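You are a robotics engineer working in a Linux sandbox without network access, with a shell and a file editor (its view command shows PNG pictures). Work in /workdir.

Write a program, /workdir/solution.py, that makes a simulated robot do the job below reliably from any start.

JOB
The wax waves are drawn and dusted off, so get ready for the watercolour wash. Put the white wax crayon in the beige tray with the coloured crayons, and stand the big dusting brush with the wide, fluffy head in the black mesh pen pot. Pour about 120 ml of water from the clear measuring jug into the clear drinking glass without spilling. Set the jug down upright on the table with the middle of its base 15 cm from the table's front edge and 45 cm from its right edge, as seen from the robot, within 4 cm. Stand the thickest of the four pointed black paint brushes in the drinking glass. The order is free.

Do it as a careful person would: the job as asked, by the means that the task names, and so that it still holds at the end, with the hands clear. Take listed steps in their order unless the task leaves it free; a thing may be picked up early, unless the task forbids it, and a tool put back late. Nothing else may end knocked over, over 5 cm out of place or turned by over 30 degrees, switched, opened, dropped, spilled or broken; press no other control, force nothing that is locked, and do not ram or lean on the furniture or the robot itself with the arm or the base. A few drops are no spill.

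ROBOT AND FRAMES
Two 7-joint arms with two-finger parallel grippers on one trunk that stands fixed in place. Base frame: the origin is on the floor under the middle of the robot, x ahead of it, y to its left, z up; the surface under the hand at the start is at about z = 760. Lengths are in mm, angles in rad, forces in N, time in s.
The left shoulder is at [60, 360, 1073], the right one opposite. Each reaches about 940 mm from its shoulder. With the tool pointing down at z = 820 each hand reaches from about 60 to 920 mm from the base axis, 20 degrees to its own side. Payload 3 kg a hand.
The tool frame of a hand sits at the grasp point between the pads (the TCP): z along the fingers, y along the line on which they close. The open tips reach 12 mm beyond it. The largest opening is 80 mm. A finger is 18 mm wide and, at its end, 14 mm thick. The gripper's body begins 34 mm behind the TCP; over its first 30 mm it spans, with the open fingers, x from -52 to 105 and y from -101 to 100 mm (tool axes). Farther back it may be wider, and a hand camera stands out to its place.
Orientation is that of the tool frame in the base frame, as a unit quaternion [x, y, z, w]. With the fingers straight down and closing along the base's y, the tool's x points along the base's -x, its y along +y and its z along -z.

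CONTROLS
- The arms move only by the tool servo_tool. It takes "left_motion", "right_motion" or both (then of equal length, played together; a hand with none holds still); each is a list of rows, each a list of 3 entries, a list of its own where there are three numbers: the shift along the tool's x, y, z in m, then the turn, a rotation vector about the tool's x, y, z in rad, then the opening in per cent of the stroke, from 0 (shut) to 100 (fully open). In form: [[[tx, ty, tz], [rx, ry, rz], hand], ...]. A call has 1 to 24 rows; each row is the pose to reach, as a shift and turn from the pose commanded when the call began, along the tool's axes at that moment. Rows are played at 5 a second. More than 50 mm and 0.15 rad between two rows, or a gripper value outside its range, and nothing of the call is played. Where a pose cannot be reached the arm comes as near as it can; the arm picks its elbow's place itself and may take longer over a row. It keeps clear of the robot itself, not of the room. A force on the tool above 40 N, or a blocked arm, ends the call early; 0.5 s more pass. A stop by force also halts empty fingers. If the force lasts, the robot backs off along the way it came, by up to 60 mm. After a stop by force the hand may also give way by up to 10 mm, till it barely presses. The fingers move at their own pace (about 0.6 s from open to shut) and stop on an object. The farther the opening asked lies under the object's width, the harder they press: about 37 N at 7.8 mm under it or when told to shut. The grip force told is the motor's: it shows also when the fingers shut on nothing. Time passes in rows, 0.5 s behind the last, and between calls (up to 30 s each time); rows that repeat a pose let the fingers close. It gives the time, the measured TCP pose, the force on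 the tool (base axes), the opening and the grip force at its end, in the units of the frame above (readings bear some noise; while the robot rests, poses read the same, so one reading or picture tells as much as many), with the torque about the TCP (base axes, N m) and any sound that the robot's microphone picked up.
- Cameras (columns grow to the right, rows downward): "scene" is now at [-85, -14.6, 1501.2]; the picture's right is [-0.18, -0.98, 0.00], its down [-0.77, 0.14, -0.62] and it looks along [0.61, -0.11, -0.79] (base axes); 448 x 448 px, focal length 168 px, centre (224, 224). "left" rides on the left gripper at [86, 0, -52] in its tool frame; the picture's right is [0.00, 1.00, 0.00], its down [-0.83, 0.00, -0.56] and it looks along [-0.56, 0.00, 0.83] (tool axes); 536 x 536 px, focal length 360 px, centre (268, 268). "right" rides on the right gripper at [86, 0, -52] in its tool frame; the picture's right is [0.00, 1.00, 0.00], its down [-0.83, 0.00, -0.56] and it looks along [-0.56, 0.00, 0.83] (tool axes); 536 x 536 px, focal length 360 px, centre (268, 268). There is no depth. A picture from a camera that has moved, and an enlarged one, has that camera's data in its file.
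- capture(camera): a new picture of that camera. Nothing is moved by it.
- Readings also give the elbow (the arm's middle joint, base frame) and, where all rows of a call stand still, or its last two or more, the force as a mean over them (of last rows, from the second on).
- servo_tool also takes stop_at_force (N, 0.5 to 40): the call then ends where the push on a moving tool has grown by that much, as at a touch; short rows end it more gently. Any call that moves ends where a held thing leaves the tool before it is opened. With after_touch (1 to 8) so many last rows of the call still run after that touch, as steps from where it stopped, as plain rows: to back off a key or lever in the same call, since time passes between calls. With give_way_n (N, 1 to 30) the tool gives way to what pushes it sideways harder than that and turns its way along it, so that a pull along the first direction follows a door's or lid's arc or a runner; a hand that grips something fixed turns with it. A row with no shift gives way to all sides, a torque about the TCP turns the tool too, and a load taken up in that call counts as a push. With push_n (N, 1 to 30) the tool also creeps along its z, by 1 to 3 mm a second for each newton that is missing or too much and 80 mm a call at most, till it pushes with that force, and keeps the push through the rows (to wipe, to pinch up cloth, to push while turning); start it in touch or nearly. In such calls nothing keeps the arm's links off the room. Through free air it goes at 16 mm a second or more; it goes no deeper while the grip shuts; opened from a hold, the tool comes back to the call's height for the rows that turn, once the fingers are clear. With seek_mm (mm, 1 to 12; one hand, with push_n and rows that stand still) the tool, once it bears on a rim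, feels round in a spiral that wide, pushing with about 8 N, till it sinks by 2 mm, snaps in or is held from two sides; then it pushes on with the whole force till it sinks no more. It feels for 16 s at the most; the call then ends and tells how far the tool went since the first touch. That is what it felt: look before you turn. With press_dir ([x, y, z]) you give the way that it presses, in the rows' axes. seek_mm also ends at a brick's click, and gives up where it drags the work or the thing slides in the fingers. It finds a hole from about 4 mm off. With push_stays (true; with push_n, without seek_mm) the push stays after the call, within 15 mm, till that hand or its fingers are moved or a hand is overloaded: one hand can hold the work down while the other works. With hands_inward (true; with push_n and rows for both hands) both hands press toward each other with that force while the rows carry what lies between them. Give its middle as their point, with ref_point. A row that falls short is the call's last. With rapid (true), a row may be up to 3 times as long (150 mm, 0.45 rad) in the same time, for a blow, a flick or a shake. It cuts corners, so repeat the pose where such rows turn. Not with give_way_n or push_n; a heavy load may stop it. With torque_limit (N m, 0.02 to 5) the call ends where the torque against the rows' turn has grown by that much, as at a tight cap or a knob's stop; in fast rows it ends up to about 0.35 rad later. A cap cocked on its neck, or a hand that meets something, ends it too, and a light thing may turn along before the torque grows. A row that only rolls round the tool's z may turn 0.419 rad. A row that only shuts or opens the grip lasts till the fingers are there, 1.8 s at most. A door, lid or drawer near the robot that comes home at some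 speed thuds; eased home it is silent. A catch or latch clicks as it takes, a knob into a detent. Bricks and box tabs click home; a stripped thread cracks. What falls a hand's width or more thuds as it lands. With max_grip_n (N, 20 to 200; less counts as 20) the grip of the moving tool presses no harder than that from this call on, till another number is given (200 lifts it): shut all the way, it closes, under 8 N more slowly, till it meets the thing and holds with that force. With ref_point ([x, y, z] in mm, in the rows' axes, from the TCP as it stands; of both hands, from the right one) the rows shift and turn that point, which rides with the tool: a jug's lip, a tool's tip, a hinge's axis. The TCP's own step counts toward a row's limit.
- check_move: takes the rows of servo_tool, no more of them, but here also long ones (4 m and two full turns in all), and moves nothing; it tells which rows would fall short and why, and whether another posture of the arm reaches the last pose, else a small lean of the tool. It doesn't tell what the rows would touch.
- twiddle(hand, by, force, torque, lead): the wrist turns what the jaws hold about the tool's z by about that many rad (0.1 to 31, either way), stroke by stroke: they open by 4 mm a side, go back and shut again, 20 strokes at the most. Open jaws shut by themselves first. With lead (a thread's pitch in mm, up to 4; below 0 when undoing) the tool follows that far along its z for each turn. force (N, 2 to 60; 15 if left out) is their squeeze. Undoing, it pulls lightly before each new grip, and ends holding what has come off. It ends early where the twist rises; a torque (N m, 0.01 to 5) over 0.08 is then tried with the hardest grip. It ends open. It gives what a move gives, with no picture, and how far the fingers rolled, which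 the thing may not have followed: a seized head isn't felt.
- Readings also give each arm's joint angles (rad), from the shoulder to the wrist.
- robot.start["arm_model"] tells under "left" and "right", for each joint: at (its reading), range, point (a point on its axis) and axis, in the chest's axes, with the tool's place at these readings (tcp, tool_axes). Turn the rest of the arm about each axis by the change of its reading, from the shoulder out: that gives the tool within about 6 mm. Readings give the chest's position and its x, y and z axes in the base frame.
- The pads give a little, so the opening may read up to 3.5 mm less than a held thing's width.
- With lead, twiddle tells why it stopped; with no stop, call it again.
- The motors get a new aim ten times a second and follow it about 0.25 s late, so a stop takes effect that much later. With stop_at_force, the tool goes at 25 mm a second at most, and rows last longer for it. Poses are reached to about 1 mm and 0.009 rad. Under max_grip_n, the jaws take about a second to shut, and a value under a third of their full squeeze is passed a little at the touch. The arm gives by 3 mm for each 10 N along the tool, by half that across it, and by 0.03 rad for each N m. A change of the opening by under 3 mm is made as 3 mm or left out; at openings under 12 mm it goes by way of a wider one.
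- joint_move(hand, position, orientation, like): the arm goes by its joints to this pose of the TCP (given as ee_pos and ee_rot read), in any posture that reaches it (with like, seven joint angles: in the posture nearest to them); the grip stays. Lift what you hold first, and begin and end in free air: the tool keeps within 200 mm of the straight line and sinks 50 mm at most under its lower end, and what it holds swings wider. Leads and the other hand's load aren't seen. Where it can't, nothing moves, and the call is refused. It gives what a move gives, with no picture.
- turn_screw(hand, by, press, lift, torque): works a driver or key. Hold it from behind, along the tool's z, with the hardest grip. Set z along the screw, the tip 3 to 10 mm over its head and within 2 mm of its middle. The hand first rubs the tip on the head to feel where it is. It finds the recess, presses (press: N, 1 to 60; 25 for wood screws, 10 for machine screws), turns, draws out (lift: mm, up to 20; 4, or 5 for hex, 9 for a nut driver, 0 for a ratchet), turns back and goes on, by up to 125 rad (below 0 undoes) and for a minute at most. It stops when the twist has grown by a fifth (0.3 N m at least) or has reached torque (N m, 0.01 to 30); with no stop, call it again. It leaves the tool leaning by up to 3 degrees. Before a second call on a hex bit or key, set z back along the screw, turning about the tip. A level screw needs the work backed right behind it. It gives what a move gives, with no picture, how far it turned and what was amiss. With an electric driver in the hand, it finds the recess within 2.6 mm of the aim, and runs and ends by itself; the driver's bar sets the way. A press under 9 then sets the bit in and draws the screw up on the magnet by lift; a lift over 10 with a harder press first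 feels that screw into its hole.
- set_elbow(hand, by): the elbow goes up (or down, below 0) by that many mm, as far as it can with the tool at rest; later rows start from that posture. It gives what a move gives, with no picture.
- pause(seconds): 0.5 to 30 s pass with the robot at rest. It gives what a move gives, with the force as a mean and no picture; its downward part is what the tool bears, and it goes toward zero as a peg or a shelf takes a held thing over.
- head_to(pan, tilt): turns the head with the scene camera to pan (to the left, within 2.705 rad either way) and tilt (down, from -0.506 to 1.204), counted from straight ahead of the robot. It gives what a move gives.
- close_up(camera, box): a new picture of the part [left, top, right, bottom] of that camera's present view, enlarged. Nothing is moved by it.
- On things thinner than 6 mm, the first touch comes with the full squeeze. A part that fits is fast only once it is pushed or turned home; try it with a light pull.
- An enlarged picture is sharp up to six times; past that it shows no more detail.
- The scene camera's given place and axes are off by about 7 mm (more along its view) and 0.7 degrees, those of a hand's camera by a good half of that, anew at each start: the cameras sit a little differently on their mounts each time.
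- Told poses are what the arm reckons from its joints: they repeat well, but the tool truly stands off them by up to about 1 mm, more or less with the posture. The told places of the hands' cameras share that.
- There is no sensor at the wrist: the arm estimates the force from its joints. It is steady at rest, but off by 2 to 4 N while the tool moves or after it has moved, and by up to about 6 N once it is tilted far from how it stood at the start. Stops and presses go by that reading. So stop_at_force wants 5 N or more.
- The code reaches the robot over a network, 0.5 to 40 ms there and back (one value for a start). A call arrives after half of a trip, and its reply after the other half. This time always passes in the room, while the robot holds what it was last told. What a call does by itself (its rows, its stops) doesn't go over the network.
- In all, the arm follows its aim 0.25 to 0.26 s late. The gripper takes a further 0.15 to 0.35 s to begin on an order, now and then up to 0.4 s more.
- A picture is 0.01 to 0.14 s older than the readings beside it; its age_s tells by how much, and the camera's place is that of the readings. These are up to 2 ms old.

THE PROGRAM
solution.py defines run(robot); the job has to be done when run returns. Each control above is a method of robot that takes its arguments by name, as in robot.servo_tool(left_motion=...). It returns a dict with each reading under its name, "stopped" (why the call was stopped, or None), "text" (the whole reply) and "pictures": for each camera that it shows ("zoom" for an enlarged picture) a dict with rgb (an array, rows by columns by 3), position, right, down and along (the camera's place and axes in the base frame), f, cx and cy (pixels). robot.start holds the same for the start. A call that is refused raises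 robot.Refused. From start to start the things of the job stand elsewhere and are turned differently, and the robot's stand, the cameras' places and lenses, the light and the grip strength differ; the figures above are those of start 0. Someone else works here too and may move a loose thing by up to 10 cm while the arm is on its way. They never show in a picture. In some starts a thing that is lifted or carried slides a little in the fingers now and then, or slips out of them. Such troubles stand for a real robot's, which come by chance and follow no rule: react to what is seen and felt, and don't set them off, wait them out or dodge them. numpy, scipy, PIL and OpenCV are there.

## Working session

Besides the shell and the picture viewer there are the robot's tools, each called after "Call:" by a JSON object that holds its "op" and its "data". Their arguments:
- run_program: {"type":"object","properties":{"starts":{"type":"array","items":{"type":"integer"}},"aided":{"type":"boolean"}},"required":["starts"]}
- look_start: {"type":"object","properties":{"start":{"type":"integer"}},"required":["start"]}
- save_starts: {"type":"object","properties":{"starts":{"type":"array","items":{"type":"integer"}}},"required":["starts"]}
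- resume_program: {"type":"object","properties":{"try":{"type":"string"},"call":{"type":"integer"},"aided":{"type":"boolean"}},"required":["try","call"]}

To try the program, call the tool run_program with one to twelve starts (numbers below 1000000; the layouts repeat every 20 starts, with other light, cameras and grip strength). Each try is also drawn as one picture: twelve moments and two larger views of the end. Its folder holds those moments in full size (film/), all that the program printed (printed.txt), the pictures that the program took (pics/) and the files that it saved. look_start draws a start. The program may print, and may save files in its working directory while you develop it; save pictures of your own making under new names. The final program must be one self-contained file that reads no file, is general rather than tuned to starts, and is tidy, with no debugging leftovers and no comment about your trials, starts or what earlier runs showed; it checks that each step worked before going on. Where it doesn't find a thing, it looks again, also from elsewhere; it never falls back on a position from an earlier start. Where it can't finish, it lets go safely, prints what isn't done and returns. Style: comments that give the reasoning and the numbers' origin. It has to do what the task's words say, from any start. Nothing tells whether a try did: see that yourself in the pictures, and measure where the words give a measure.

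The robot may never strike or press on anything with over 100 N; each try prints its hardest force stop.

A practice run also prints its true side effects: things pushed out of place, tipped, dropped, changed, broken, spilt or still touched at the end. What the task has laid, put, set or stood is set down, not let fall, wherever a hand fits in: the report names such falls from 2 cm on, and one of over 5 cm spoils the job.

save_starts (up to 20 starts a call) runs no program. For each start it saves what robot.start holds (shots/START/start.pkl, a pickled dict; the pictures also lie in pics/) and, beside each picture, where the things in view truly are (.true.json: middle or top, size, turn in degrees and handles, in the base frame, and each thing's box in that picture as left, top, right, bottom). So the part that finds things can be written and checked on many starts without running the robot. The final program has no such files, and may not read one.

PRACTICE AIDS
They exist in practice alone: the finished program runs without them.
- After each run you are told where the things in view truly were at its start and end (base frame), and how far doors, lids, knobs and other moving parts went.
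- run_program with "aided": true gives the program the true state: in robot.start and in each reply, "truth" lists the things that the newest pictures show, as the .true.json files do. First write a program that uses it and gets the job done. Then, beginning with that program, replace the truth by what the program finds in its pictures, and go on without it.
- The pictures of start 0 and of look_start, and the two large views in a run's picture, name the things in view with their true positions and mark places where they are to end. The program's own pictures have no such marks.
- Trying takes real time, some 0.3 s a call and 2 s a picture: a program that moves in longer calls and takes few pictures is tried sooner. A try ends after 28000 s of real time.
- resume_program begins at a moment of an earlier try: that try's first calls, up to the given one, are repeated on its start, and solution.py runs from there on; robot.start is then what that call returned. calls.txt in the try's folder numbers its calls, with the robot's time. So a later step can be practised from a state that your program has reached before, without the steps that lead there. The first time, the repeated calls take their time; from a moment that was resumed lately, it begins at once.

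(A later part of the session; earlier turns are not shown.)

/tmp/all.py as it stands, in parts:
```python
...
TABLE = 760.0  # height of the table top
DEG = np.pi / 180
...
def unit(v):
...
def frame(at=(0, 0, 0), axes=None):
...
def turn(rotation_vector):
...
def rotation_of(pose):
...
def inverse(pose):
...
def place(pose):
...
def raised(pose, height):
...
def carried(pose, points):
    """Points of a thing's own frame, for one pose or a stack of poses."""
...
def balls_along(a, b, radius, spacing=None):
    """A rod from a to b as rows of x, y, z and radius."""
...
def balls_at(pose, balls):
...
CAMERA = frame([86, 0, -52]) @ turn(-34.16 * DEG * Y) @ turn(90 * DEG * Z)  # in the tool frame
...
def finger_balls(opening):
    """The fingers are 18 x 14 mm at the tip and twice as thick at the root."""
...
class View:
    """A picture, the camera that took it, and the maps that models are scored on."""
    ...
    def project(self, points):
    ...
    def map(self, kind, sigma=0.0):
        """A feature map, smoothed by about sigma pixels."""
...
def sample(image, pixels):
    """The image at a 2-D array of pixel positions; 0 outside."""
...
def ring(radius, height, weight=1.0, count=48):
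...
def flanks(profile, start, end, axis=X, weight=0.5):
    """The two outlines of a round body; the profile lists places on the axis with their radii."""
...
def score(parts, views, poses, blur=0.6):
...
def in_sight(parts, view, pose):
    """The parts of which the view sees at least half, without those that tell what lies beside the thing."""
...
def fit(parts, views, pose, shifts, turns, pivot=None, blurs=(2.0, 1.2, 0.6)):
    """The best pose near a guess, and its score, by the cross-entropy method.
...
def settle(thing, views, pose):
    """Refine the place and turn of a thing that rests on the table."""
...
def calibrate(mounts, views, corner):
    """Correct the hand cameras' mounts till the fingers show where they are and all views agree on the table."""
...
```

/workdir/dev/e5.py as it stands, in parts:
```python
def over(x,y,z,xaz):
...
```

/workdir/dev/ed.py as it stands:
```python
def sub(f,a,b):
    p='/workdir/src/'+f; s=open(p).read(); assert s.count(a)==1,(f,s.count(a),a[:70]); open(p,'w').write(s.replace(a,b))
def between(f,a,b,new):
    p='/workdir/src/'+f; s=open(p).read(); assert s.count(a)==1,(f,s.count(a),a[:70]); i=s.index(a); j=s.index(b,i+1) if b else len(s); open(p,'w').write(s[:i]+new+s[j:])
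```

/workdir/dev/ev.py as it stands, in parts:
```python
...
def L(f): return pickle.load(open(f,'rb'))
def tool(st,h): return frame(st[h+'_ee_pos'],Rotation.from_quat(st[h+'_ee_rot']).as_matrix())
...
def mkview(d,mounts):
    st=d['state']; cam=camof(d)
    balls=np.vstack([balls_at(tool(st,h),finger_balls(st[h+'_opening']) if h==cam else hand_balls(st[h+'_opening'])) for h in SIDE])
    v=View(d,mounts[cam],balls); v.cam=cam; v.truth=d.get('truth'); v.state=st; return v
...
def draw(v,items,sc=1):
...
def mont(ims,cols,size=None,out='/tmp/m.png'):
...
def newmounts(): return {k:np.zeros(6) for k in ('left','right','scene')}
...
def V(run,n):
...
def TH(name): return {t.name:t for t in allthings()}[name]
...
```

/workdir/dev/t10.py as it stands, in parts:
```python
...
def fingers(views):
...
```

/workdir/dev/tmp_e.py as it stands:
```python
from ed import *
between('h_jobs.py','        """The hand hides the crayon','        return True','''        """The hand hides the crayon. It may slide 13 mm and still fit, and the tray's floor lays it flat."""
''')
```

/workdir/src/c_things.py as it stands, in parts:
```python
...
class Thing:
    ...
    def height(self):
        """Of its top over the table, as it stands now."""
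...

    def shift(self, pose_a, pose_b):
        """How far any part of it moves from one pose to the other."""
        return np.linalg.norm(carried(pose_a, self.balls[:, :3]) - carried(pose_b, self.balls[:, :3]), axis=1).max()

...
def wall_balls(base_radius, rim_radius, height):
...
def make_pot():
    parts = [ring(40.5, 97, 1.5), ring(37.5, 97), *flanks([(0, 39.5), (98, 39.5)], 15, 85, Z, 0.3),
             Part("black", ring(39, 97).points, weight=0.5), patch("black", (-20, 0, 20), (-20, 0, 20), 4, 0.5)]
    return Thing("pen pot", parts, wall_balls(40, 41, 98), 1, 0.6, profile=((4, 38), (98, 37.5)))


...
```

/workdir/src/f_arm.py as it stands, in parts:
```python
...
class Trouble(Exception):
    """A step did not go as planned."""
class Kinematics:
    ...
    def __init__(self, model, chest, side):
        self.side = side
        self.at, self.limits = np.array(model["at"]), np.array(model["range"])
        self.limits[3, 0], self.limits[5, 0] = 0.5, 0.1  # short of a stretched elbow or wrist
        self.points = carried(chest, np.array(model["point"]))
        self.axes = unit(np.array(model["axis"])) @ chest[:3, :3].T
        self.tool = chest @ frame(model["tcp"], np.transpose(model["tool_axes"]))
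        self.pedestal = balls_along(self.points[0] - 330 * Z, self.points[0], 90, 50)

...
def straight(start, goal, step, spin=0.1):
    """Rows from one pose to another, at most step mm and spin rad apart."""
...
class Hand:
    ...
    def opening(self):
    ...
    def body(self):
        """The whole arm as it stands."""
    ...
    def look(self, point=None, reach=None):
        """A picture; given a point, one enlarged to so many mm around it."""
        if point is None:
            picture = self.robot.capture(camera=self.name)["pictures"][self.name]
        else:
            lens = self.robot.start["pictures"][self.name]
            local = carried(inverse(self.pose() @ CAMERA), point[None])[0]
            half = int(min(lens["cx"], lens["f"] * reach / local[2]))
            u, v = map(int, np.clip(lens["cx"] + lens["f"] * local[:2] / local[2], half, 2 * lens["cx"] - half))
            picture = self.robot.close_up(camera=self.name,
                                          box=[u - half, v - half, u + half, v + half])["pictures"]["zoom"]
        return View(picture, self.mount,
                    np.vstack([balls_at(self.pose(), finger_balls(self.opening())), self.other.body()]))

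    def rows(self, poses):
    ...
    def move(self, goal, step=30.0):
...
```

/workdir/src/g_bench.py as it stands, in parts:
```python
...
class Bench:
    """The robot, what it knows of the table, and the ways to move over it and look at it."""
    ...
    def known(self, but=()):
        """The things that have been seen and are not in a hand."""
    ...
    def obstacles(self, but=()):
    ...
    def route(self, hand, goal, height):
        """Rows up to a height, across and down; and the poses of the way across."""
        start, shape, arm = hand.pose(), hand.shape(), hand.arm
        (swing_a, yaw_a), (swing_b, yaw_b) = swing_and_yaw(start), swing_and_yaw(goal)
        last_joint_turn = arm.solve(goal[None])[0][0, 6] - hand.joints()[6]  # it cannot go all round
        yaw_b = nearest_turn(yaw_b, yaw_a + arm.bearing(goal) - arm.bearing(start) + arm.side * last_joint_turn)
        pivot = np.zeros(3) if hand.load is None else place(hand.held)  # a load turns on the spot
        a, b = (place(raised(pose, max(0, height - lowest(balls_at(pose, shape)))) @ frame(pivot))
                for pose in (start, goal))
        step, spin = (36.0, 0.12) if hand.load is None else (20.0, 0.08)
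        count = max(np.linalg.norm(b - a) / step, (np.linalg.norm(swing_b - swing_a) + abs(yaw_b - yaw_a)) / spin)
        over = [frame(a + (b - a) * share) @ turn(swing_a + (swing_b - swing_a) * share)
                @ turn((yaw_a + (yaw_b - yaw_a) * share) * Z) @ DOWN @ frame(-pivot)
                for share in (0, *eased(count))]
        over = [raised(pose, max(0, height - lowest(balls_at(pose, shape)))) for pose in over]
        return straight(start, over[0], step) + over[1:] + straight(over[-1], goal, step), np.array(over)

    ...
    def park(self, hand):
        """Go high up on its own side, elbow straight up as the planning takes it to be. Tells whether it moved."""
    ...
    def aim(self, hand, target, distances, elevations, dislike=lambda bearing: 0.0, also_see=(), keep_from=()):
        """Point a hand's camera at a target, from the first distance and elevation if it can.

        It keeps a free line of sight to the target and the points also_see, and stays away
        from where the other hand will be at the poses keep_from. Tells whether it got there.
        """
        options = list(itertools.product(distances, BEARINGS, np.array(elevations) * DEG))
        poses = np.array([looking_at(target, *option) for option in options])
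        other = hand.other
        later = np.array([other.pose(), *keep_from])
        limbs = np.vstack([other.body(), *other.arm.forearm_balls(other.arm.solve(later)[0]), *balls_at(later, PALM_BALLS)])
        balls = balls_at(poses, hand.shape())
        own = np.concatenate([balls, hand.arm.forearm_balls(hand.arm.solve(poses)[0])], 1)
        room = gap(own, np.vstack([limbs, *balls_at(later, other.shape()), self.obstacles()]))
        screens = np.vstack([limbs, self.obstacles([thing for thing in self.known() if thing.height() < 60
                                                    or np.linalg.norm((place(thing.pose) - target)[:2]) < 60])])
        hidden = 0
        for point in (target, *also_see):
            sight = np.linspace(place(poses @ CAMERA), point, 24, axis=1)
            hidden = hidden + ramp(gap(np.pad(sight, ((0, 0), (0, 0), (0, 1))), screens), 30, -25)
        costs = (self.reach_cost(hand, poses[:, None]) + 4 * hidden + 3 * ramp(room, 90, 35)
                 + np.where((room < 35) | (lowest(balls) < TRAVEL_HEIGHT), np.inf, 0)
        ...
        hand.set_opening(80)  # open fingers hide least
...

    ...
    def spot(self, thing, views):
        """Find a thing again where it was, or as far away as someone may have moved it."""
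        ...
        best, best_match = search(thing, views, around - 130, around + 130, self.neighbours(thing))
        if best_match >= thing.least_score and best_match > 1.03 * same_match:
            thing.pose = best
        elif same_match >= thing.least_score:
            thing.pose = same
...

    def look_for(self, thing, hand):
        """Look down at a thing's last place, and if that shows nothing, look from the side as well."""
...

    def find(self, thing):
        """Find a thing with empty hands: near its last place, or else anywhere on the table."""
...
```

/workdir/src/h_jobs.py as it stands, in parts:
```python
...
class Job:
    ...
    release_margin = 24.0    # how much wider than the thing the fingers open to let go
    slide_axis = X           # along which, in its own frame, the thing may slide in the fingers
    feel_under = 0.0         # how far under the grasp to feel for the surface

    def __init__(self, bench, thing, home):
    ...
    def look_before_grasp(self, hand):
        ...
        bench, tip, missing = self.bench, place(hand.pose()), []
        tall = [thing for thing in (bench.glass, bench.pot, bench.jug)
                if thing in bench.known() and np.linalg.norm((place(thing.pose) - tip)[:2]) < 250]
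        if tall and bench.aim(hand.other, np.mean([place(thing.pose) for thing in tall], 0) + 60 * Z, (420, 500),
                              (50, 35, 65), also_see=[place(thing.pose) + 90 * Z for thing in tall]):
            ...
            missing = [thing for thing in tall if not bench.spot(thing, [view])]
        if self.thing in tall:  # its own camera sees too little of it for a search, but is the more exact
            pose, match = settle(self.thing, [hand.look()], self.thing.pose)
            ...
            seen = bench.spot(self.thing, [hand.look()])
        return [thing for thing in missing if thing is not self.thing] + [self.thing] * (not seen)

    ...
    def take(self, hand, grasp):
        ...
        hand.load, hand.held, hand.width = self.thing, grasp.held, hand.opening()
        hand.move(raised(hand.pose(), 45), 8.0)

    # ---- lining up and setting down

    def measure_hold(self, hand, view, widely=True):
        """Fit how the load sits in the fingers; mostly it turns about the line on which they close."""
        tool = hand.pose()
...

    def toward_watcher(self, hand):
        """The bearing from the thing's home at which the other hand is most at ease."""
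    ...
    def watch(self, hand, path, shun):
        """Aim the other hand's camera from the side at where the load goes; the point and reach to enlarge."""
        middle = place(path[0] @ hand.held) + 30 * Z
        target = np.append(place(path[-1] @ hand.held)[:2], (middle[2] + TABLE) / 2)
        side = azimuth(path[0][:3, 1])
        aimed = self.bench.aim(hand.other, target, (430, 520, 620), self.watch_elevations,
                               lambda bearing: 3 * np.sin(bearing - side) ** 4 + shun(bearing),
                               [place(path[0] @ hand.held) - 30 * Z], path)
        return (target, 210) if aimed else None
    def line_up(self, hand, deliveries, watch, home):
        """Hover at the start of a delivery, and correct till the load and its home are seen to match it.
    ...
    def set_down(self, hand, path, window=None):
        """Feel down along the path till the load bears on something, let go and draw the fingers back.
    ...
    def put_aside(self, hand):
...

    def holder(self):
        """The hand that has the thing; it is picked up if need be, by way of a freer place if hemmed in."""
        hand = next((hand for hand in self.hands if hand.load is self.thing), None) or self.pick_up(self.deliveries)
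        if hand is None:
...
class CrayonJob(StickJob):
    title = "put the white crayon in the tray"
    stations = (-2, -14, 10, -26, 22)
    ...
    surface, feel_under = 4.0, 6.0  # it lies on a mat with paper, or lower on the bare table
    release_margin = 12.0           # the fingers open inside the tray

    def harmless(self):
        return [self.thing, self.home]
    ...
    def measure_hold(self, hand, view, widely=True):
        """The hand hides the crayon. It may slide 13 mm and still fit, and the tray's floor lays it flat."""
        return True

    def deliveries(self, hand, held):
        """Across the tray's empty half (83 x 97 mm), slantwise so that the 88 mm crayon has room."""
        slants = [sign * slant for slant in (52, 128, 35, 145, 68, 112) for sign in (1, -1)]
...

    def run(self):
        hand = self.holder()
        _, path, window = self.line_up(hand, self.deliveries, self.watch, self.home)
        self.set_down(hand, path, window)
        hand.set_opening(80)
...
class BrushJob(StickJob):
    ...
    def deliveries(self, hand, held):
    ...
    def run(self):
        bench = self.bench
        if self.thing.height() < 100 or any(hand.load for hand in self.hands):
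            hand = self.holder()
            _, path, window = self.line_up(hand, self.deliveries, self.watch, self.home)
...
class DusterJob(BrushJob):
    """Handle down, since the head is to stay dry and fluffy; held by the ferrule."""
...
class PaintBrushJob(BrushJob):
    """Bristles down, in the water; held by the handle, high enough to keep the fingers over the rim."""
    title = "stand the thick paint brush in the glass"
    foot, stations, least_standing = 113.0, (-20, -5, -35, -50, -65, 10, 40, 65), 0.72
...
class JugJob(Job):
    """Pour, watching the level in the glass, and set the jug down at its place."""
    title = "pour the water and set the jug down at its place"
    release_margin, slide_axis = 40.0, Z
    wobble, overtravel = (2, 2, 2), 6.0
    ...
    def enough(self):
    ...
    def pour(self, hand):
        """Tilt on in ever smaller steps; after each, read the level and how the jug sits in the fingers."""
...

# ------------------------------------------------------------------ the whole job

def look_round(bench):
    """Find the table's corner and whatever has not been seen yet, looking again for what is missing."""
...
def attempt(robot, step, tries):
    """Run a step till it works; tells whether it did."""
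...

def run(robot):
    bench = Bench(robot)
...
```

View /tmp/m.png

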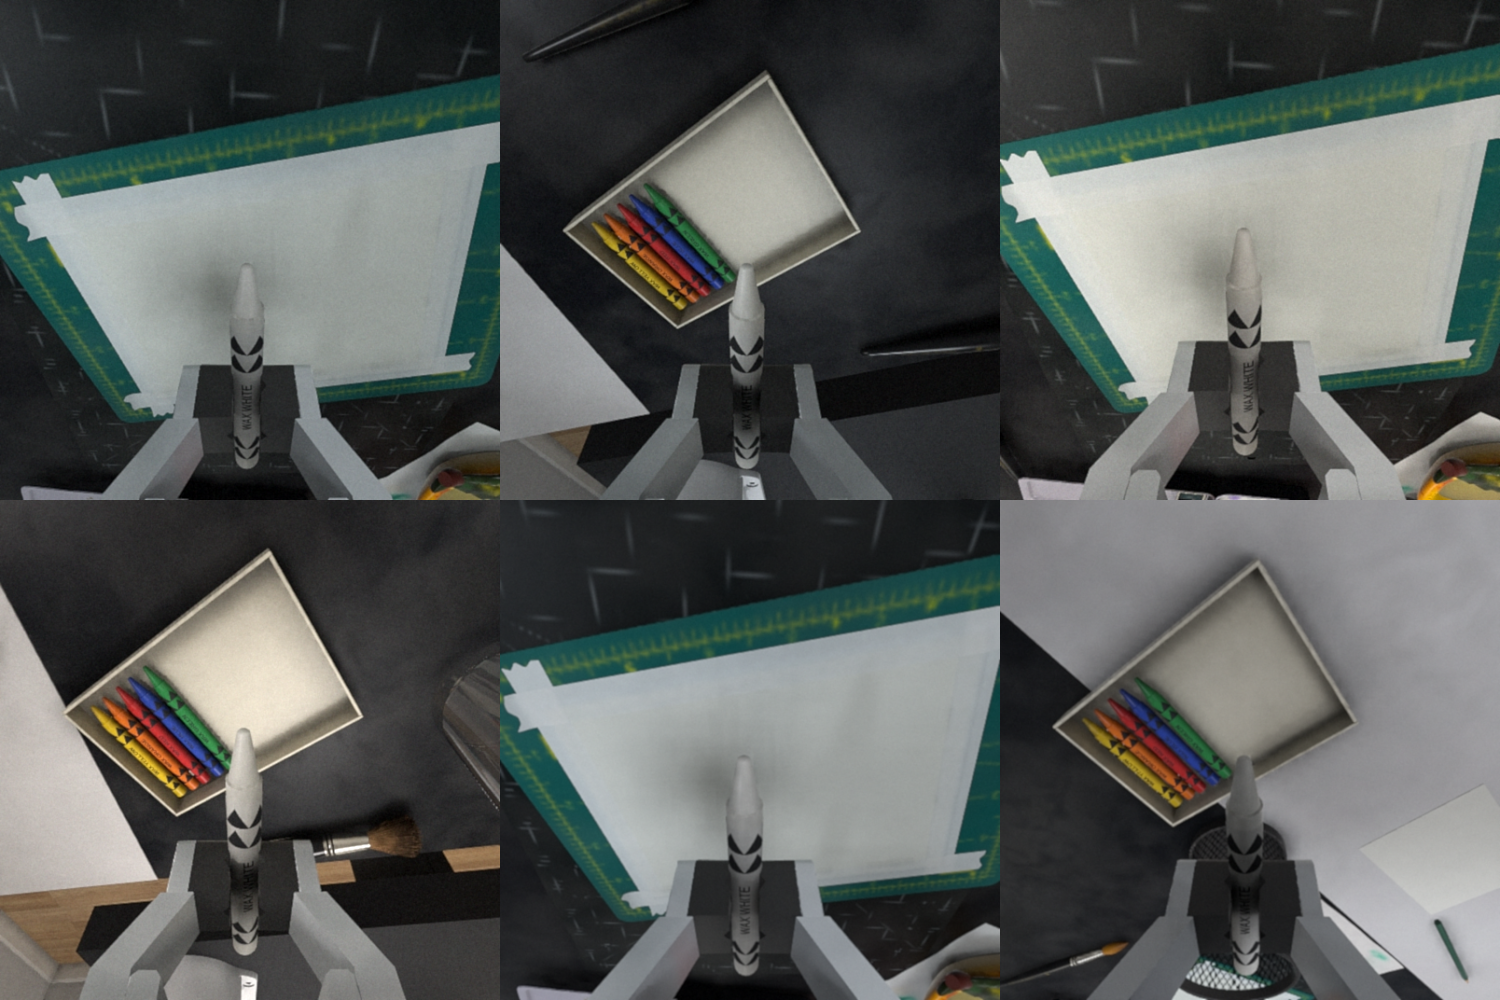

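```bash
cd /workdir/dev; cat > p.py <<'E'
from ed import *
# pot with base ring
sub('c_things.py','''    parts = [ring(40.5, 97, 1.5), ring(37.5, 97), *flanks([(0, 39.5), (98, 39.5)], 15, 85, Z, 0.3),
''','''    parts = [ring(40.5, 97, 1.5), ring(37.5, 97), ring(39, 3), *flanks([(0, 39.5), (98, 39.5)], 15, 85, Z, 0.3),
''')
sub('c_things.py','wall_balls(40, 41, 98), 1, 0.6,','wall_balls(40, 41, 98), 1, 0.58,')
# own arm in the mask and as a screen
sub('f_arm.py','''        return View(picture, self.mount,
                    np.vstack([balls_at(self.pose(), finger_balls(self.opening())), self.other.body()]))
''','''        fingers = balls_at(self.pose(), finger_balls(self.opening()))
        return View(picture, self.mount, np.vstack([fingers, self.arm.pedestal, self.other.body()]))
''')
sub('f_arm.py','balls_along(self.points[0] - 330 * Z, self.points[0], 90, 50)','balls_along(self.points[0] - 330 * Z, self.points[0] + 50 * Z, 90, 50)')
sub('g_bench.py','''        screens = np.vstack([limbs, self.obstacles([thing for thing in self.known() if thing.height() < 60
                                                    or np.linalg.norm((place(thing.pose) - target)[:2]) < 60])])
''','''        no_screen = [thing for thing in self.known() if thing.height() < 60 or thing.distance(target) < 60]
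        screens = np.vstack([limbs, hand.arm.pedestal, self.obstacles(no_screen)])
''')
sub('c_things.py','''    def shift(self, pose_a, pose_b):''','''    def distance(self, point):
        """Of its middle from a point, as seen from above."""
        return np.linalg.norm((place(self.pose) - point)[:2])

    def shift(self, pose_a, pose_b):''')
sub('h_jobs.py','''        tall = [thing for thing in (bench.glass, bench.pot, bench.jug)
                if thing in bench.known() and np.linalg.norm((place(thing.pose) - tip)[:2]) < 250]
''','''        tall = [thing for thing in (bench.glass, bench.pot, bench.jug) if thing in bench.known() and thing.distance(tip) < 250]
''')
sub('g_bench.py','''        if best_match >= thing.least_score and best_match > 1.03 * same_match:
''','''        # The farther it would have been moved, the more clearly the new place has to win.
        if best_match >= thing.least_score and best_match > same_match * (1.03 + thing.distance(place(best)) / 800):
''')
# gentle vertical moves with a load
sub('g_bench.py','''        step, spin = (36.0, 0.12) if hand.load is None else (20.0, 0.08)
''','''        climb, step, spin = (36.0, 36.0, 0.12) if hand.load is None else (9.0, 20.0, 0.08)  # a row
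''')
sub('g_bench.py','straight(start, over[0], step) + over[1:] + straight(over[-1], goal, step)','straight(start, over[0], climb) + over[1:] + straight(over[-1], goal, climb)')
sub('h_jobs.py','''        hand.move(raised(hand.pose(), 45), 8.0)
''','''        hand.move(raised(hand.pose(), 15), 4.0)  # no higher than needed to try the grip
''')
between('h_jobs.py','''        if self.thing in tall:  # its own camera''','''        return [thing for thing in missing if''','''        view = hand.look()
        if self.thing in tall:  # its own camera sees too little of it for a search, but is the more exact
            seen = bench.confirm(self.thing, view, self.thing.parts)
        else:  # the far end of a brush may be out of the picture
            seen = (bench.spot(self.thing, [view])
                    or bench.confirm(self.thing, view, in_sight(self.thing.parts, view, self.thing.pose)))
''')
sub('g_bench.py','''    def look_for(self, thing, hand):''','''    @staticmethod
    def confirm(thing, view, parts):
        """Whether these parts of a thing still show at its place, which is then refined."""
        if len(parts) < 3:
            return False
        pose, match = settle(replace(thing, parts=parts), [view], thing.pose)
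        if match >= thing.least_score:
            thing.pose = pose
        return match >= thing.least_score

    def look_for(self, thing, hand):''')
between('h_jobs.py','''    def measure_hold(self, hand, view, widely=True):
        """Fit how''','''    def toward_watcher''','''    def possible_holds(self, hand, widely=True):
        """Poses of the load if it has slid, or turned about the line on which the fingers close; and a weight for each."""
        turns = np.arange(-30, 31) if widely else np.arange(-12, 13, 2)
        slides = np.linspace(-1, 1, 31) * self.longest_slide if widely else (-6, 0, 6)
        options = np.array(list(itertools.product(turns, slides)))
        poses = [hand.pose() @ turn(a * DEG * Y) @ hand.held @ frame(self.slide_axis * s) for a, s in options]
        return np.array(poses), 1 - 0.003 * np.abs(options).sum(1)

    def measure_hold(self, hand, view, widely=True):
        """Fit how the load sits in the fingers. Tells whether the view shows it."""
        parts = [part for part in in_sight(self.thing.parts, view, hand.pose() @ hand.held)
                 if part.kind != "white"]  # from the side, a steel ferrule mirrors the dark table
        if len(parts) < 2:
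            return False
        poses, weights = self.possible_holds(hand, widely)
        guess = poses[np.argmax(score(parts, [view], poses, 2.5) * weights)]
        pose, match = fit(parts, [view], guess, (2, 1.5, 2), np.array(self.wobble) * DEG, hand.pose())
        if match < 0.8 * self.thing.least_score:  # the background is busier than the table
            return False
        hand.held = inverse(hand.pose()) @ pose
        return True

''')
sub('h_jobs.py','''    slide_axis = X           # along which, in its own frame, the thing may slide in the fingers
''','''    slide_axis = X           # along which, in its own frame, the thing may slide in the fingers
    longest_slide = 45.0     # how far to look for such a slide
''')
sub('h_jobs.py','release_margin, slide_axis = 40.0, Z','release_margin, slide_axis, longest_slide = 40.0, Z, 20.0')
sub('h_jobs.py','''        middle = place(path[0] @ hand.held) + 30 * Z
        target = np.append(place(path[-1] @ hand.held)[:2], (middle[2] + TABLE) / 2)
''','''        middle = carried(path[0] @ hand.held, self.thing.balls[:, :3]).mean(0)
        target = place(path[-1] @ hand.held) * [1, 1, 0] + Z * (TABLE + 130)  # half way up to the hand
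''')
sub('h_jobs.py','[place(path[0] @ hand.held) - 30 * Z], path)','[middle - 30 * Z], path)')
between('h_jobs.py','''        """The hand hides the crayon. It may slide''','''    def deliveries(self, hand, held):
        """Across''','''        """The hand hides the crayon from the side, but its own camera sees the dark bands between the fingers.

        They lie in uneven shade there, so it is their pattern that is matched, not their tone.
        """
        view, (poses, weights), along = hand.look(), self.possible_holds(hand), np.arange(-42.0, 36)
        tones = np.mean([sample(view.map("tone", 1), view.project(carried(poses, np.outer(along, X) + [0, y, 0]) + 3 * Z)[0])
                         for y in (-2.5, -1, 1, 2.5)], 0)
        bands = 1.0 * ((np.abs(along + 29.5) > 6.5) & (np.abs(along - 19) > 6.5))[None]
        seen, wanted = (unit(rows - cv2.blur(rows, (25, 1))) for rows in (tones, bands))
        alike = (seen * wanted).sum(1) * weights
        if alike.max() > 0.5:
            hand.held = inverse(hand.pose()) @ poses[alike.argmax()]
        return True  # another look would show the same; the tray has 13 mm to spare

''')
sub('h_jobs.py','''    release_margin = 12.0           # the fingers open inside the tray
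''','''    release_margin = 12.0           # the fingers open inside the tray
    longest_slide = 30.0
''')
sub('h_jobs.py','''        if self.thing.height() < 100 or any(hand.load for hand in self.hands):
''','''        if self.in_hand() or self.thing.distance(place(self.home.pose)) > 45:  # else it was let go over the cup
''')
sub('h_jobs.py','''    def holder(self):''','''    def in_hand(self):
        return next((hand for hand in self.hands if hand.load is self.thing), None)

    def holder(self):''')
sub('h_jobs.py','hand = next((hand for hand in self.hands if hand.load is self.thing), None) or self.pick_up','hand = self.in_hand() or self.pick_up')
between('h_jobs.py','''    def run(self):
        bench = self.bench
        hand = self.holder()
        if not self.enough():''','''# ------------------------------------------------------------------ the whole job''','''    def at_its_place(self):
        stands = place(inverse(self.bench.corner) @ self.thing.pose)
        print(f"The jug stands {stands[0]:.0f} mm from the front edge and {stands[1]:.0f} mm from the right one.")
        return np.linalg.norm(stands - self.goal) < 30  # of the 40 mm allowed, 10 are kept for the cameras' error

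    def run(self):
        bench = self.bench
        if not self.enough():
            self.pour(self.holder())
        elif not self.in_hand():
            bench.find(self.thing)
            if self.at_its_place():
                return
        hand = self.holder()
        bench.park(hand.other)
        _, path, window = self.line_up(hand, self.places, self.watch, None)
        self.set_down(hand, path)
        hand.move(raised(hand.pose(), 80))
        if not bench.spot(self.thing, [hand.other.look(*window)]):
            bench.find(self.thing)
        if not self.at_its_place():
            raise Trouble("the jug stands off its place")


''')
between('h_jobs.py','''def run(robot):''',None,'''def carry_out(robot, job):
    """Do a job and leave the hands empty; tells whether it is done."""
    if any(pose is None for pose in (job.bench.corner, job.thing.pose, job.home.pose)):
        return False
    done = attempt(robot, job.run, 5)
    attempt(robot, lambda: job.in_hand() and job.put_aside(job.in_hand()), 3)
    return done


def run(robot):
    bench = Bench(robot)
    attempt(robot, lambda: look_round(bench), 2)
    jug_job = JugJob(bench)
    # The dry things go first, so that little is carried past the full glass.
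    jobs = [CrayonJob(bench, bench.crayon, bench.tray), DusterJob(bench, bench.duster, bench.pot),
            jug_job, PaintBrushJob(bench, bench.brush, bench.glass)]
    # What fails at first may go once the rest is out of the way, and the jug has to be still at its place.
    again = [job for job in jobs if not carry_out(robot, job) or job is jug_job]
    undone = [job.title for job in again if not carry_out(robot, job)]
    for hand in (bench.left, bench.right):
        attempt(robot, lambda: bench.park(hand), 2)
    print("Not done: " + "; ".join(undone) + "." if undone else "All done.")
''')
E
python p.py; cat > a.py <<'E'
from ev import *
class H: pass
def mk(tool,held,view=None):
    h=H(); h.pose=lambda:tool; h.held=held; h.look=lambda:view; return h
def rep(h,h0): return (rotation_of(h.held@inverse(h0))/DEG).round(1),place(h.held@inverse(h0)).round(1)
import re,ev
F=[]; f0=ev.fit
def f1(*a,**k): F.append(f0(*a,**k)); return F[-1]
ev.fit=f1
for r in (62,64,74,75,91):
    log=open(f'/workdir/runs/013_start{r}/log.txt').read()
    for name,n in re.findall(r'hold (.* brush) (\d+) ',log):
        J=PaintBrushJob.__new__(PaintBrushJob); J.thing=TH(name); v=V(f'013_start{r}',int(n)); h=mk(v.other,v.held)
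        t=time.time(); print(r,n,name,J.measure_hold(h,v),round(F[-1][1],2),*rep(h,v.held),round(time.time()-t,2))
th=TH('thick paint brush')
for r,n in ((62,41),(62,44),(74,40),(74,46),(74,50),(91,39)):
    v=V(f'013_start{r}',n); out=[]
    for d in (0,15,-15,40,-40):
        th.pose=v.poses[th.name]@frame(d*X); ok=Bench.confirm(th,v,in_sight(th.parts,v,th.pose)); out.append((ok,round(F[-1][1],2),round(place(inverse(v.poses[th.name])@F[-1][0])[0],1)))
    print(r,n,*out)
J=CrayonJob.__new__(CrayonJob); J.thing=TH('white crayon')
for d in sorted(glob.glob('/workdir/runs/009_*')):
    for f in ('01_cheld','02_cabove'):
        x=L(f'{d}/{f}.pkl'); v=mkview(x,newmounts()); T=tool(x['state'],v.cam)
        h0=frame([0,0,6])@turn(np.pi*X)
        for s in (0,15):
            h=mk(T,h0@frame(s*X),v); J.measure_hold(h,None); print(d[-8:],f,s,*rep(h,h0),end=' | ')
        print()
E
python a.py
```

```text
62 14 dusting brush True 0.84 [ 0.  -0.5 -0.1] [1.1 0.1 0.6] 0.18
62 45 thick paint brush True 0.97 [ 0.1 -0.4 -0.2] [ 1.6 -0.4  0.9] 0.2
62 47 thick paint brush True 0.8 [ 0.1 -0.4 -0.2] [ 2.4 -0.8  1.2] 0.2
64 23 dusting brush True 0.83 [-0.  0. -0.] [ 2.4 -0.3 -1.5] 0.18
64 49 thick paint brush True 0.92 [ 0.  -1.9 -0.1] [ 5.3 -0.2  3.8] 0.19
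64 51 thick paint brush False 0.11 [0. 0. 0.] [0. 0. 0.] 0.18
64 54 thick paint brush True 0.94 [ 0.1 -1.8 -0.1] [ 5.  -0.1  3.8] 0.19
74 15 dusting brush True 0.83 [ 0.  -0.6 -0.1] [4.7 0.3 0.6] 0.17
74 51 thick paint brush True 0.96 [-0.   1.7  0. ] [-0.3 -0.1  0.2] 0.19
74 53 thick paint brush True 0.85 [-0.1  1.7  0.2] [ 0.3 -0.   0.6] 0.19
75 14 dusting brush True 0.84 [ 0.  -0.8 -0. ] [4.5 0.2 5.2] 0.2
75 49 thick paint brush True 0.93 [ 0.2 -0.4 -0.2] [-26.4  -0.8 -11.8] 0.19
75 51 thick paint brush True 0.93 [ 0.  -0.3 -0.1] [-3.4 -0.4 -0.6] 0.27
75 53 thick paint brush True 0.85 [-0.1 -0.1  0.2] [-2.7  0.2 -0.9] 0.18
91 14 dusting brush True 0.78 [ 0.2 -0.7 -0.1] [1.5 0.2 0.4] 0.18
91 72 thick paint brush True 0.87 [ 0.2  0.7 -0.1] [ 1.5 -0.9  1.1] 0.18
91 74 thick paint brush True 0.95 [0.  0.4 0. ] [-0.8 -0.5 -1. ] 0.18
62 41 (True, 0.81, np.float64(0.8)) (False, 0.69, np.float64(13.4)) (False, 0.69, np.float64(-9.1)) (False, 0.66, np.float64(37.6)) (False, 0.22, np.float64(-37.7))
62 44 (True, 0.81, np.float64(0.1)) (False, 0.7, np.float64(12.9)) (False, 0.56, np.float64(-10.6)) (False, 0.67, np.float64(38.2)) (False, 0.22, np.float64(-38.0))
74 40 (True, 0.9, np.float64(4.2)) (False, 0.75, np.float64(18.6)) (False, 0.68, np.float64(-14.1)) (True, 0.88, np.float64(39.4)) (False, 0.51, np.float64(-28.6))
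74 46 (False, 0.73, np.float64(1.4)) (False, 0.73, np.float64(20.3)) (False, 0.53, np.float64(-3.5)) (False, 0.62, np.float64(40.0)) (False, 0.22, np.float64(-40.8))
74 50 (True, 0.79, np.float64(0.1)) (False, 0.73, np.float64(15.3)) (False, 0.67, np.float64(-12.1)) (True, 0.9, np.float64(39.2)) (False, 0.28, np.float64(-31.9))
91 39 (True, 0.87, np.float64(1.2)) (True, 0.86, np.float64(5.0)) (False, 0.75, np.float64(-9.1)) (False, 0.49, np.float64(29.7)) (False, 0.23, np.float64(-37.5))
_start13 01_cheld 0 [ 0. 24.  0.] [-12.8   0.    5.7] | _start13 01_cheld 15 [ 0. 24.  0.] [-13.7   0.    6.1] | 
_start13 02_cabove 0 [-0.  6. -0.] [23.9 -0.  -2.5] | _start13 02_cabove 15 [-0.  6. -0.] [24.9  0.  -2.6] | 
_start19 01_cheld 0 [-0. 27. -0.] [17.8 -0.  -9.1] | _start19 01_cheld 15 [-0. 27. -0.] [18.7  0.  -9.5] | 
_start19 02_cabove 0 [ 0. -0.  0.] [-10.   0.   0.] | _start19 02_cabove 15 [ 0. -0.  0.] [-9.  0.  0.] | 
9_start9 01_cheld 0 [ 0. -2. -0.] [-2.   0.  -0.1] | 9_start9 01_cheld 15 [ 0. -2. -0.] [-3.  -0.  -0.1] | 
9_start9 02_cabove 0 [-0.  3. -0.] [24.   0.  -1.3] | 9_start9 02_cabove 15 [-0.  3. -0.] [25.  -0.  -1.3] | 
```

```bash
cd /workdir/dev; python - <<'E'
from ed import *
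sub('g_bench.py','if len(parts) < 3:','if len(parts) < 4:  # a bare handle looks the same all along')
E
cat > a.py <<'E'
from ev import *
class H: pass
def mk(tool,held,view=None):
    h=H(); h.pose=lambda:tool; h.held=held; h.look=lambda:view; return h
def rep(h,h0): return (rotation_of(h.held@inverse(h0))/DEG).round(1),place(h.held@inverse(h0)).round(1)
J=CrayonJob.__new__(CrayonJob); J.thing=TH('white crayon'); ims=[]
for d in sorted(glob.glob('/workdir/runs/009_*')):
    ms=newmounts(); al=[mkview(L(f),ms) for f in sorted(glob.glob(d+'/*.pkl'))]
    cam=al[1].cam; op=[v for v in al if v.cam==cam and v.state[cam+'_opening']>79 and v.f<400]; print(cam,len(op),[round(v.state[v.cam+'_opening']) for v in al if v.cam!='scene'])
    if op: calibrate([ms[cam]],op[:1],frame([220,-750,760])); print(ms[cam])
    for v in al[1:3]:
        T=tool(v.state,v.cam)
        h0=frame([0,0,6])@turn(np.pi*X)
        for s in (15,0):
            h=mk(T,h0@frame(s*X),v); J.measure_hold(h,None); print(d[-8:],T[2,2].round(2),s,*rep(h,h0),end=' | ')
        print(); v.clear_to[:]=3000
        ims.append(draw(v,[(J.thing.parts[:6],T@h0)],2)[400:,300:772]); ims.append(draw(v,[(J.thing.parts[:6],T@h.held)],2)[400:,300:772])
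mont(ims,4)
E
python a.py
```

```text
left 0 [48, 8, 8, 20, 48, 10, 10, 80, 36, 80, 48, 14, 14, 80, 36, 80]
_start13 -1.0 15 [ 0. 24.  0.] [-13.7   0.    6.1] | _start13 -1.0 0 [ 0. 24.  0.] [-12.8   0.    5.7] | 
_start13 -1.0 15 [-0.  6. -0.] [24.9  0.  -2.6] | _start13 -1.0 0 [-0.  6. -0.] [23.9 -0.  -2.5] | 
left 0 [48, 8, 8, 20, 48, 10, 10, 80, 36, 80, 48, 14, 14, 80, 36, 80]
_start19 -1.0 15 [-0. 27. -0.] [18.7  0.  -9.5] | _start19 -1.0 0 [-0. 27. -0.] [17.8 -0.  -9.1] | 
_start19 -1.0 15 [ 0. -0.  0.] [-9.  0.  0.] | _start19 -1.0 0 [ 0. -0.  0.] [-10.   0.   0.] | 
left 0 [48, 7, 7, 20, 48, 10, 10, 80, 36, 80, 48, 13, 13, 80, 36, 80]
9_start9 -1.0 15 [ 0. -2. -0.] [-3.  -0.  -0.1] | 9_start9 -1.0 0 [ 0. -2. -0.] [-2.   0.  -0.1] | 
9_start9 -1.0 15 [-0.  3. -0.] [25.  -0.  -1.3] | 9_start9 -1.0 0 [-0.  3. -0.] [24.   0.  -1.3] | 
```

View /tmp/m.png

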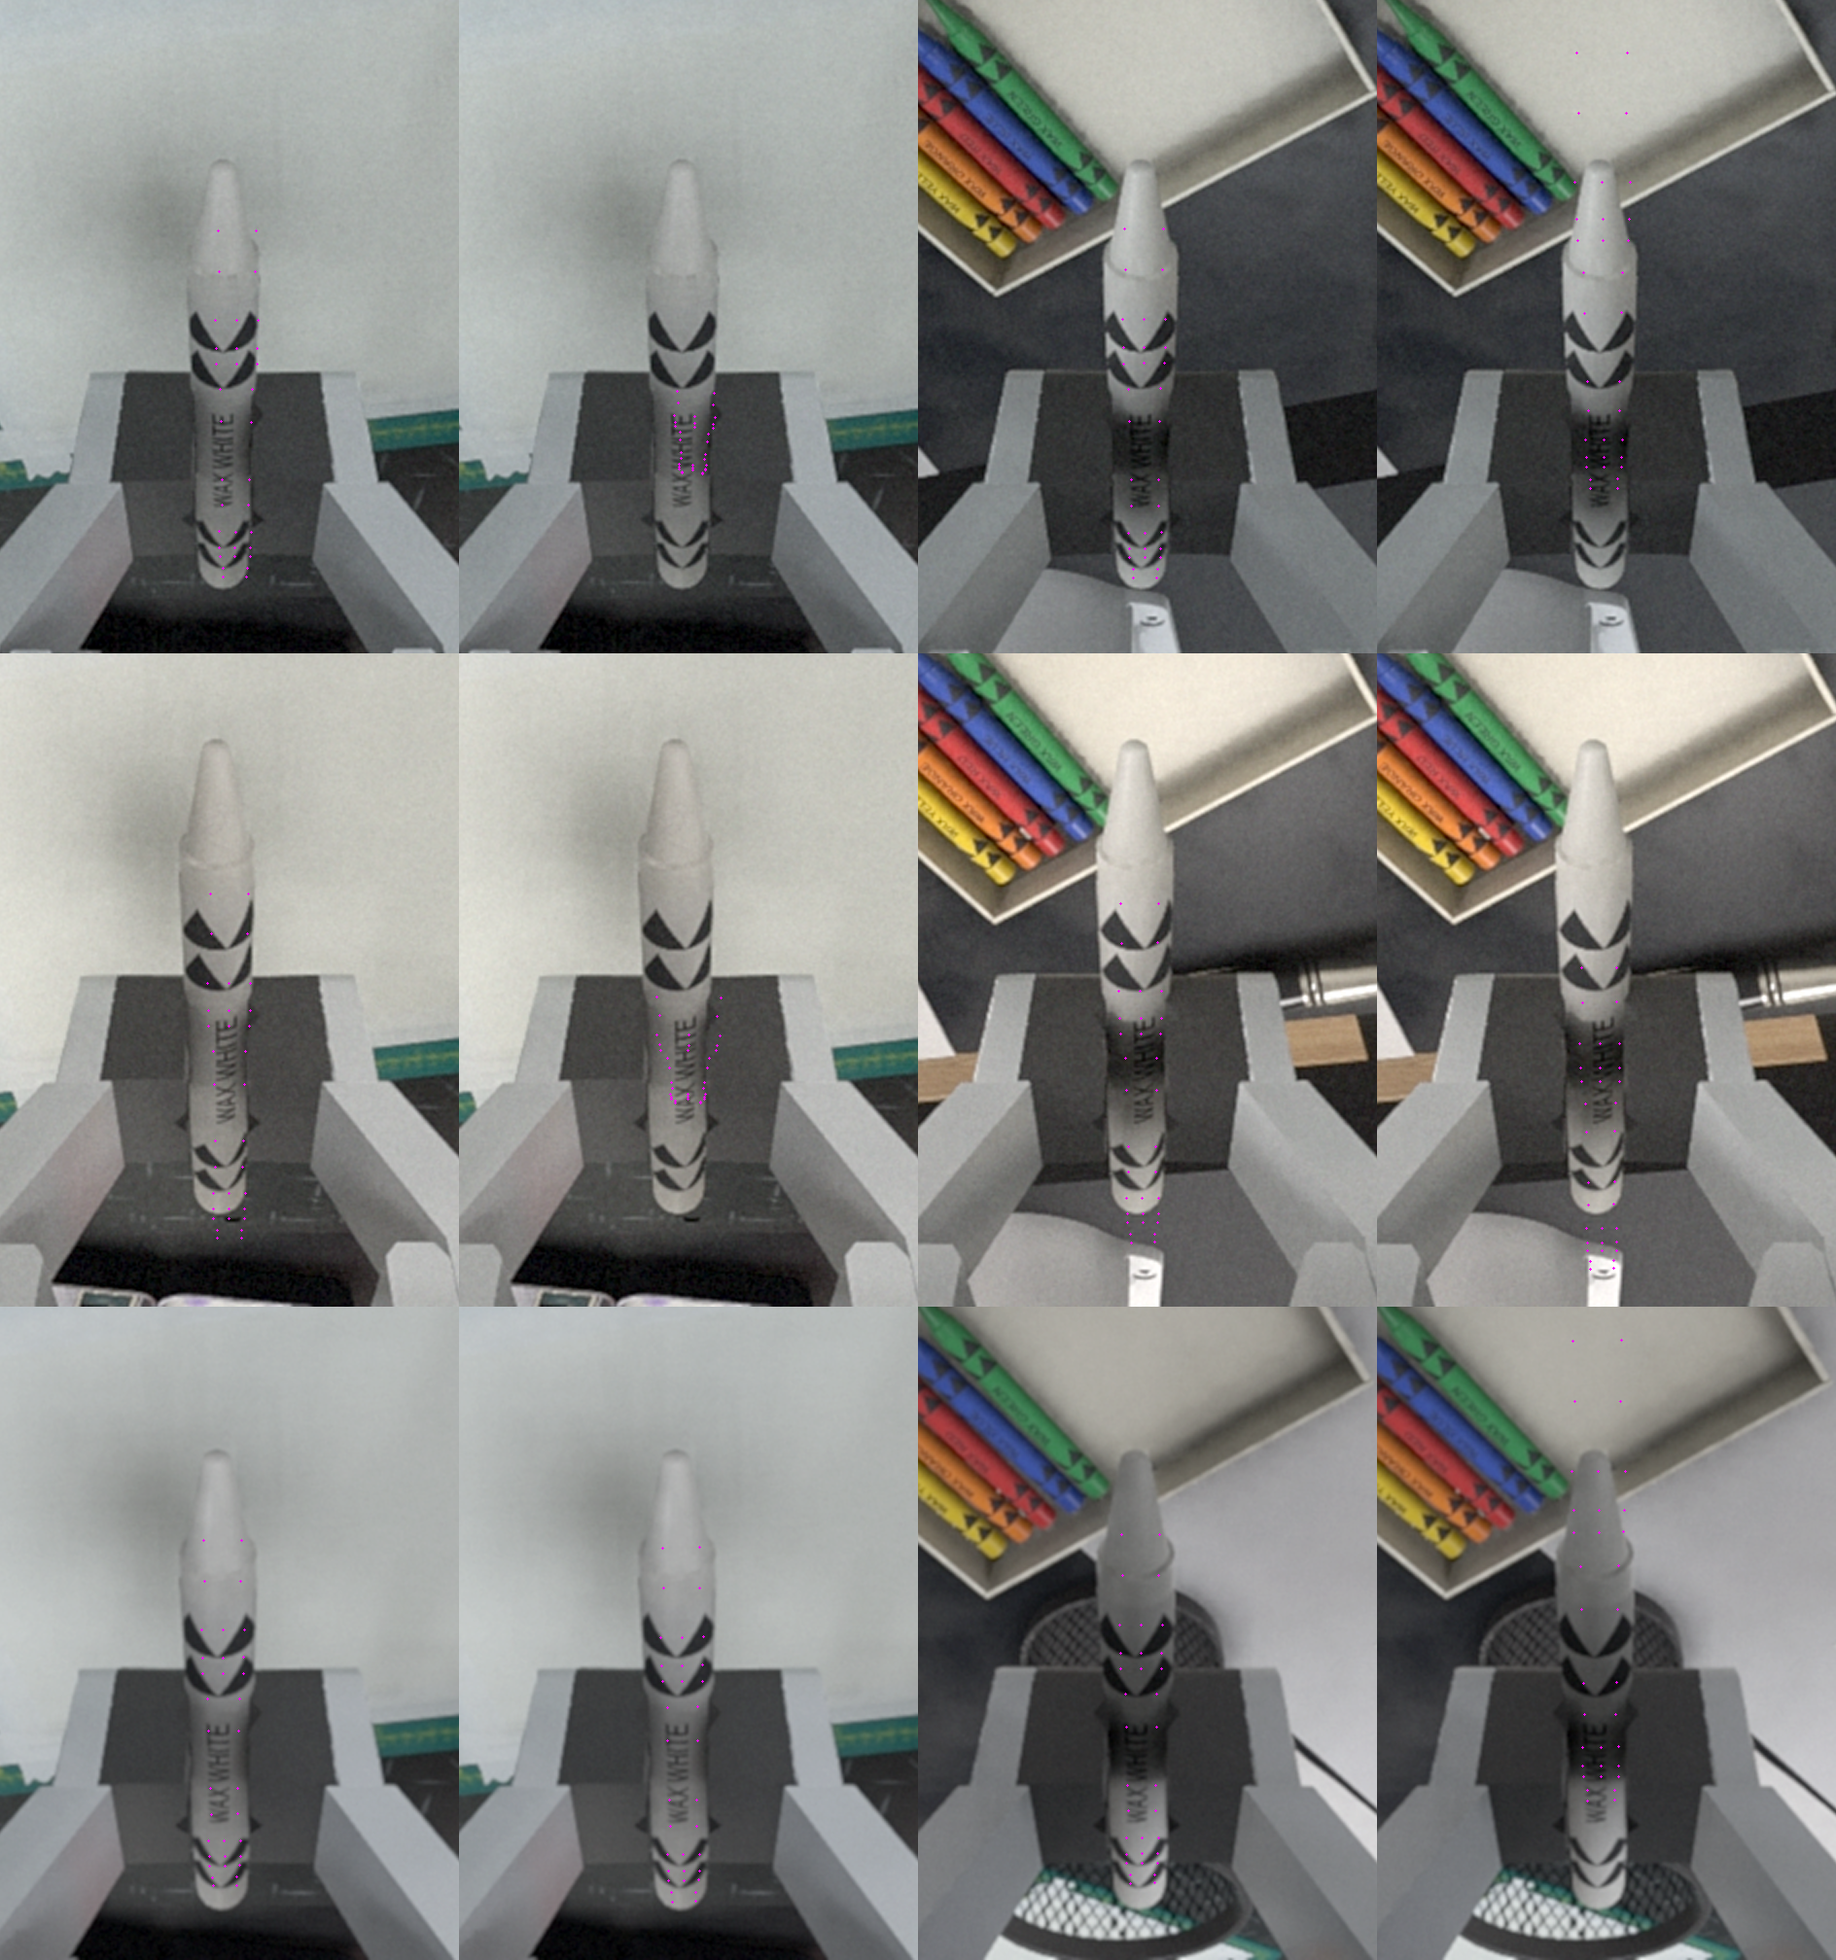

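```bash
cd /workdir/dev; cat > p.py <<'E'
from ed import *
between('h_jobs.py','''    def measure_hold(self, hand, view, widely=True):
        """The hand hides''','''    def deliveries(self, hand, held):
        """Across''','''    @staticmethod
    def wrapper_print(view, poses):
        """The print on the crayon's upper side, freed of light and shade, if it lay at each of these poses."""
        top = np.array([[x, y, 0] for y in np.linspace(-2.4, 2.4, 5) for x in range(-40, 32)])
        tones = np.log1p(sample(view.map("tone", 2), view.project(carried(poses, top) + 3.5 * Z)[0]))
        return unit(np.tanh(8 * (tones - cv2.blur(tones, (7, 1)))))

    def take(self, hand, grasp):
        super().take(hand, grasp)
        self.print_as_taken = self.wrapper_print(hand.look(), (hand.pose() @ hand.held)[None])[0]

    def measure_hold(self, hand, view, widely=True):
        """The hand hides the crayon from the side, but its own camera sees whether the wrapper's print has moved."""
        poses, weights = self.possible_holds(hand)
        alike = self.wrapper_print(hand.look(), poses) @ self.print_as_taken * weights
        if alike.max() > 0.45:
            hand.held = inverse(hand.pose()) @ poses[alike.argmax()]
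        return True  # another look would show the same, and the tray has 13 mm to spare

''')
sub('h_jobs.py','''    longest_slide = 30.0
''','''    longest_slide = 27.0
    print_as_taken = None
''')
E
python p.py; cat > a.py <<'E'
from ev import *
class H: pass
def mk(tool,held,view=None):
    h=H(); h.pose=lambda:tool; h.held=held; h.look=lambda:view; return h
def rep(h,h0): return (rotation_of(h.held@inverse(h0))/DEG).round(1),place(h.held@inverse(h0)).round(1)
J=CrayonJob.__new__(CrayonJob); J.thing=TH('white crayon'); vs=[]
h0=frame([0,0,6])@turn(np.pi*X)
for d,dz in zip(sorted(glob.glob('/workdir/runs/009_*')),(0,6,0)):
    ms=newmounts(); a,b=[mkview(L(f),ms) for f in sorted(glob.glob(d+'/*.pkl'))[1:3]]
    for v in (a,b): v.T=tool(v.state,v.cam); v.told=v.T@frame([0,0,-dz])@CAMERA
    vs.append((a,b))
for i,(a,_) in enumerate(vs):
    J.print_as_taken=J.wrapper_print(a,(a.T@h0)[None])[0]
    for k,(_,b) in enumerate(vs):
        for s in (0,15.3):
            h=mk(b.T,h0@frame(s*X),b); P,w=J.possible_holds(h); al=J.wrapper_print(b,P)@J.print_as_taken*w
            far=np.array([J.thing.shift(p,P[al.argmax()]) for p in P])>9
            J.measure_hold(h,None); print(i,k,s,*rep(h,h0),al.max().round(2),al[far].max().round(2),end=' | ')
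        print()
E
python a.py
```

```text
0 0 0 [ 0. -0.  0.] [-0.  0. -0.] 0.9 0.47 | 0 0 15.3 [-0.  4. -0.] [ 0.9  0.  -0.1] 0.61 0.41 | 
0 1 0 [-0. -3.  0.] [ 1.8 -0.   0.1] 0.79 0.49 | 0 1 15.3 [-0. -4. -0.] [2.7 0.  0.2] 0.66 0.45 | 
0 2 0 [ 0. -3.  0.] [ 0.  0. -0.] 0.68 0.42 | 0 2 15.3 [-0. -2. -0.] [-0.9  0.  -0. ] 0.57 0.36 | 
1 0 0 [ 0.  3. -0.] [-1.8  0.   0.1] 0.82 0.52 | 1 0 15.3 [ 0.  3. -0.] [-2.7  0.   0.1] 0.7 0.52 | 
1 1 0 [ 0. -0.  0.] [0. 0. 0.] 0.91 0.52 | 1 1 15.3 [ 0.  4. -0.] [ 0.9  0.  -0.1] 0.65 0.51 | 
1 2 0 [-0. -0.  0.] [-1.8 -0.  -0. ] 0.52 0.37 | 1 2 15.3 [0. 1. 0.] [-2.7  0.   0. ] 0.59 0.41 | 
2 0 0 [ 0.  3. -0.] [-0.  0. -0.] 0.77 0.52 | 2 0 15.3 [ 0.  3. -0.] [ 0.9  0.  -0. ] 0.71 0.49 | 
2 1 0 [ 0. -0.  0.] [1.8 0.  0. ] 0.6 0.45 | 2 1 15.3 [ 0. -0.  0.] [2.7 0.  0. ] 0.74 0.45 | 
2 2 0 [-0. -0.  0.] [ 0.  0. -0.] 0.85 0.53 | 2 2 15.3 [ 0. -5. -0.] [-0.9  0.  -0.1] 0.61 0.48 | 
```

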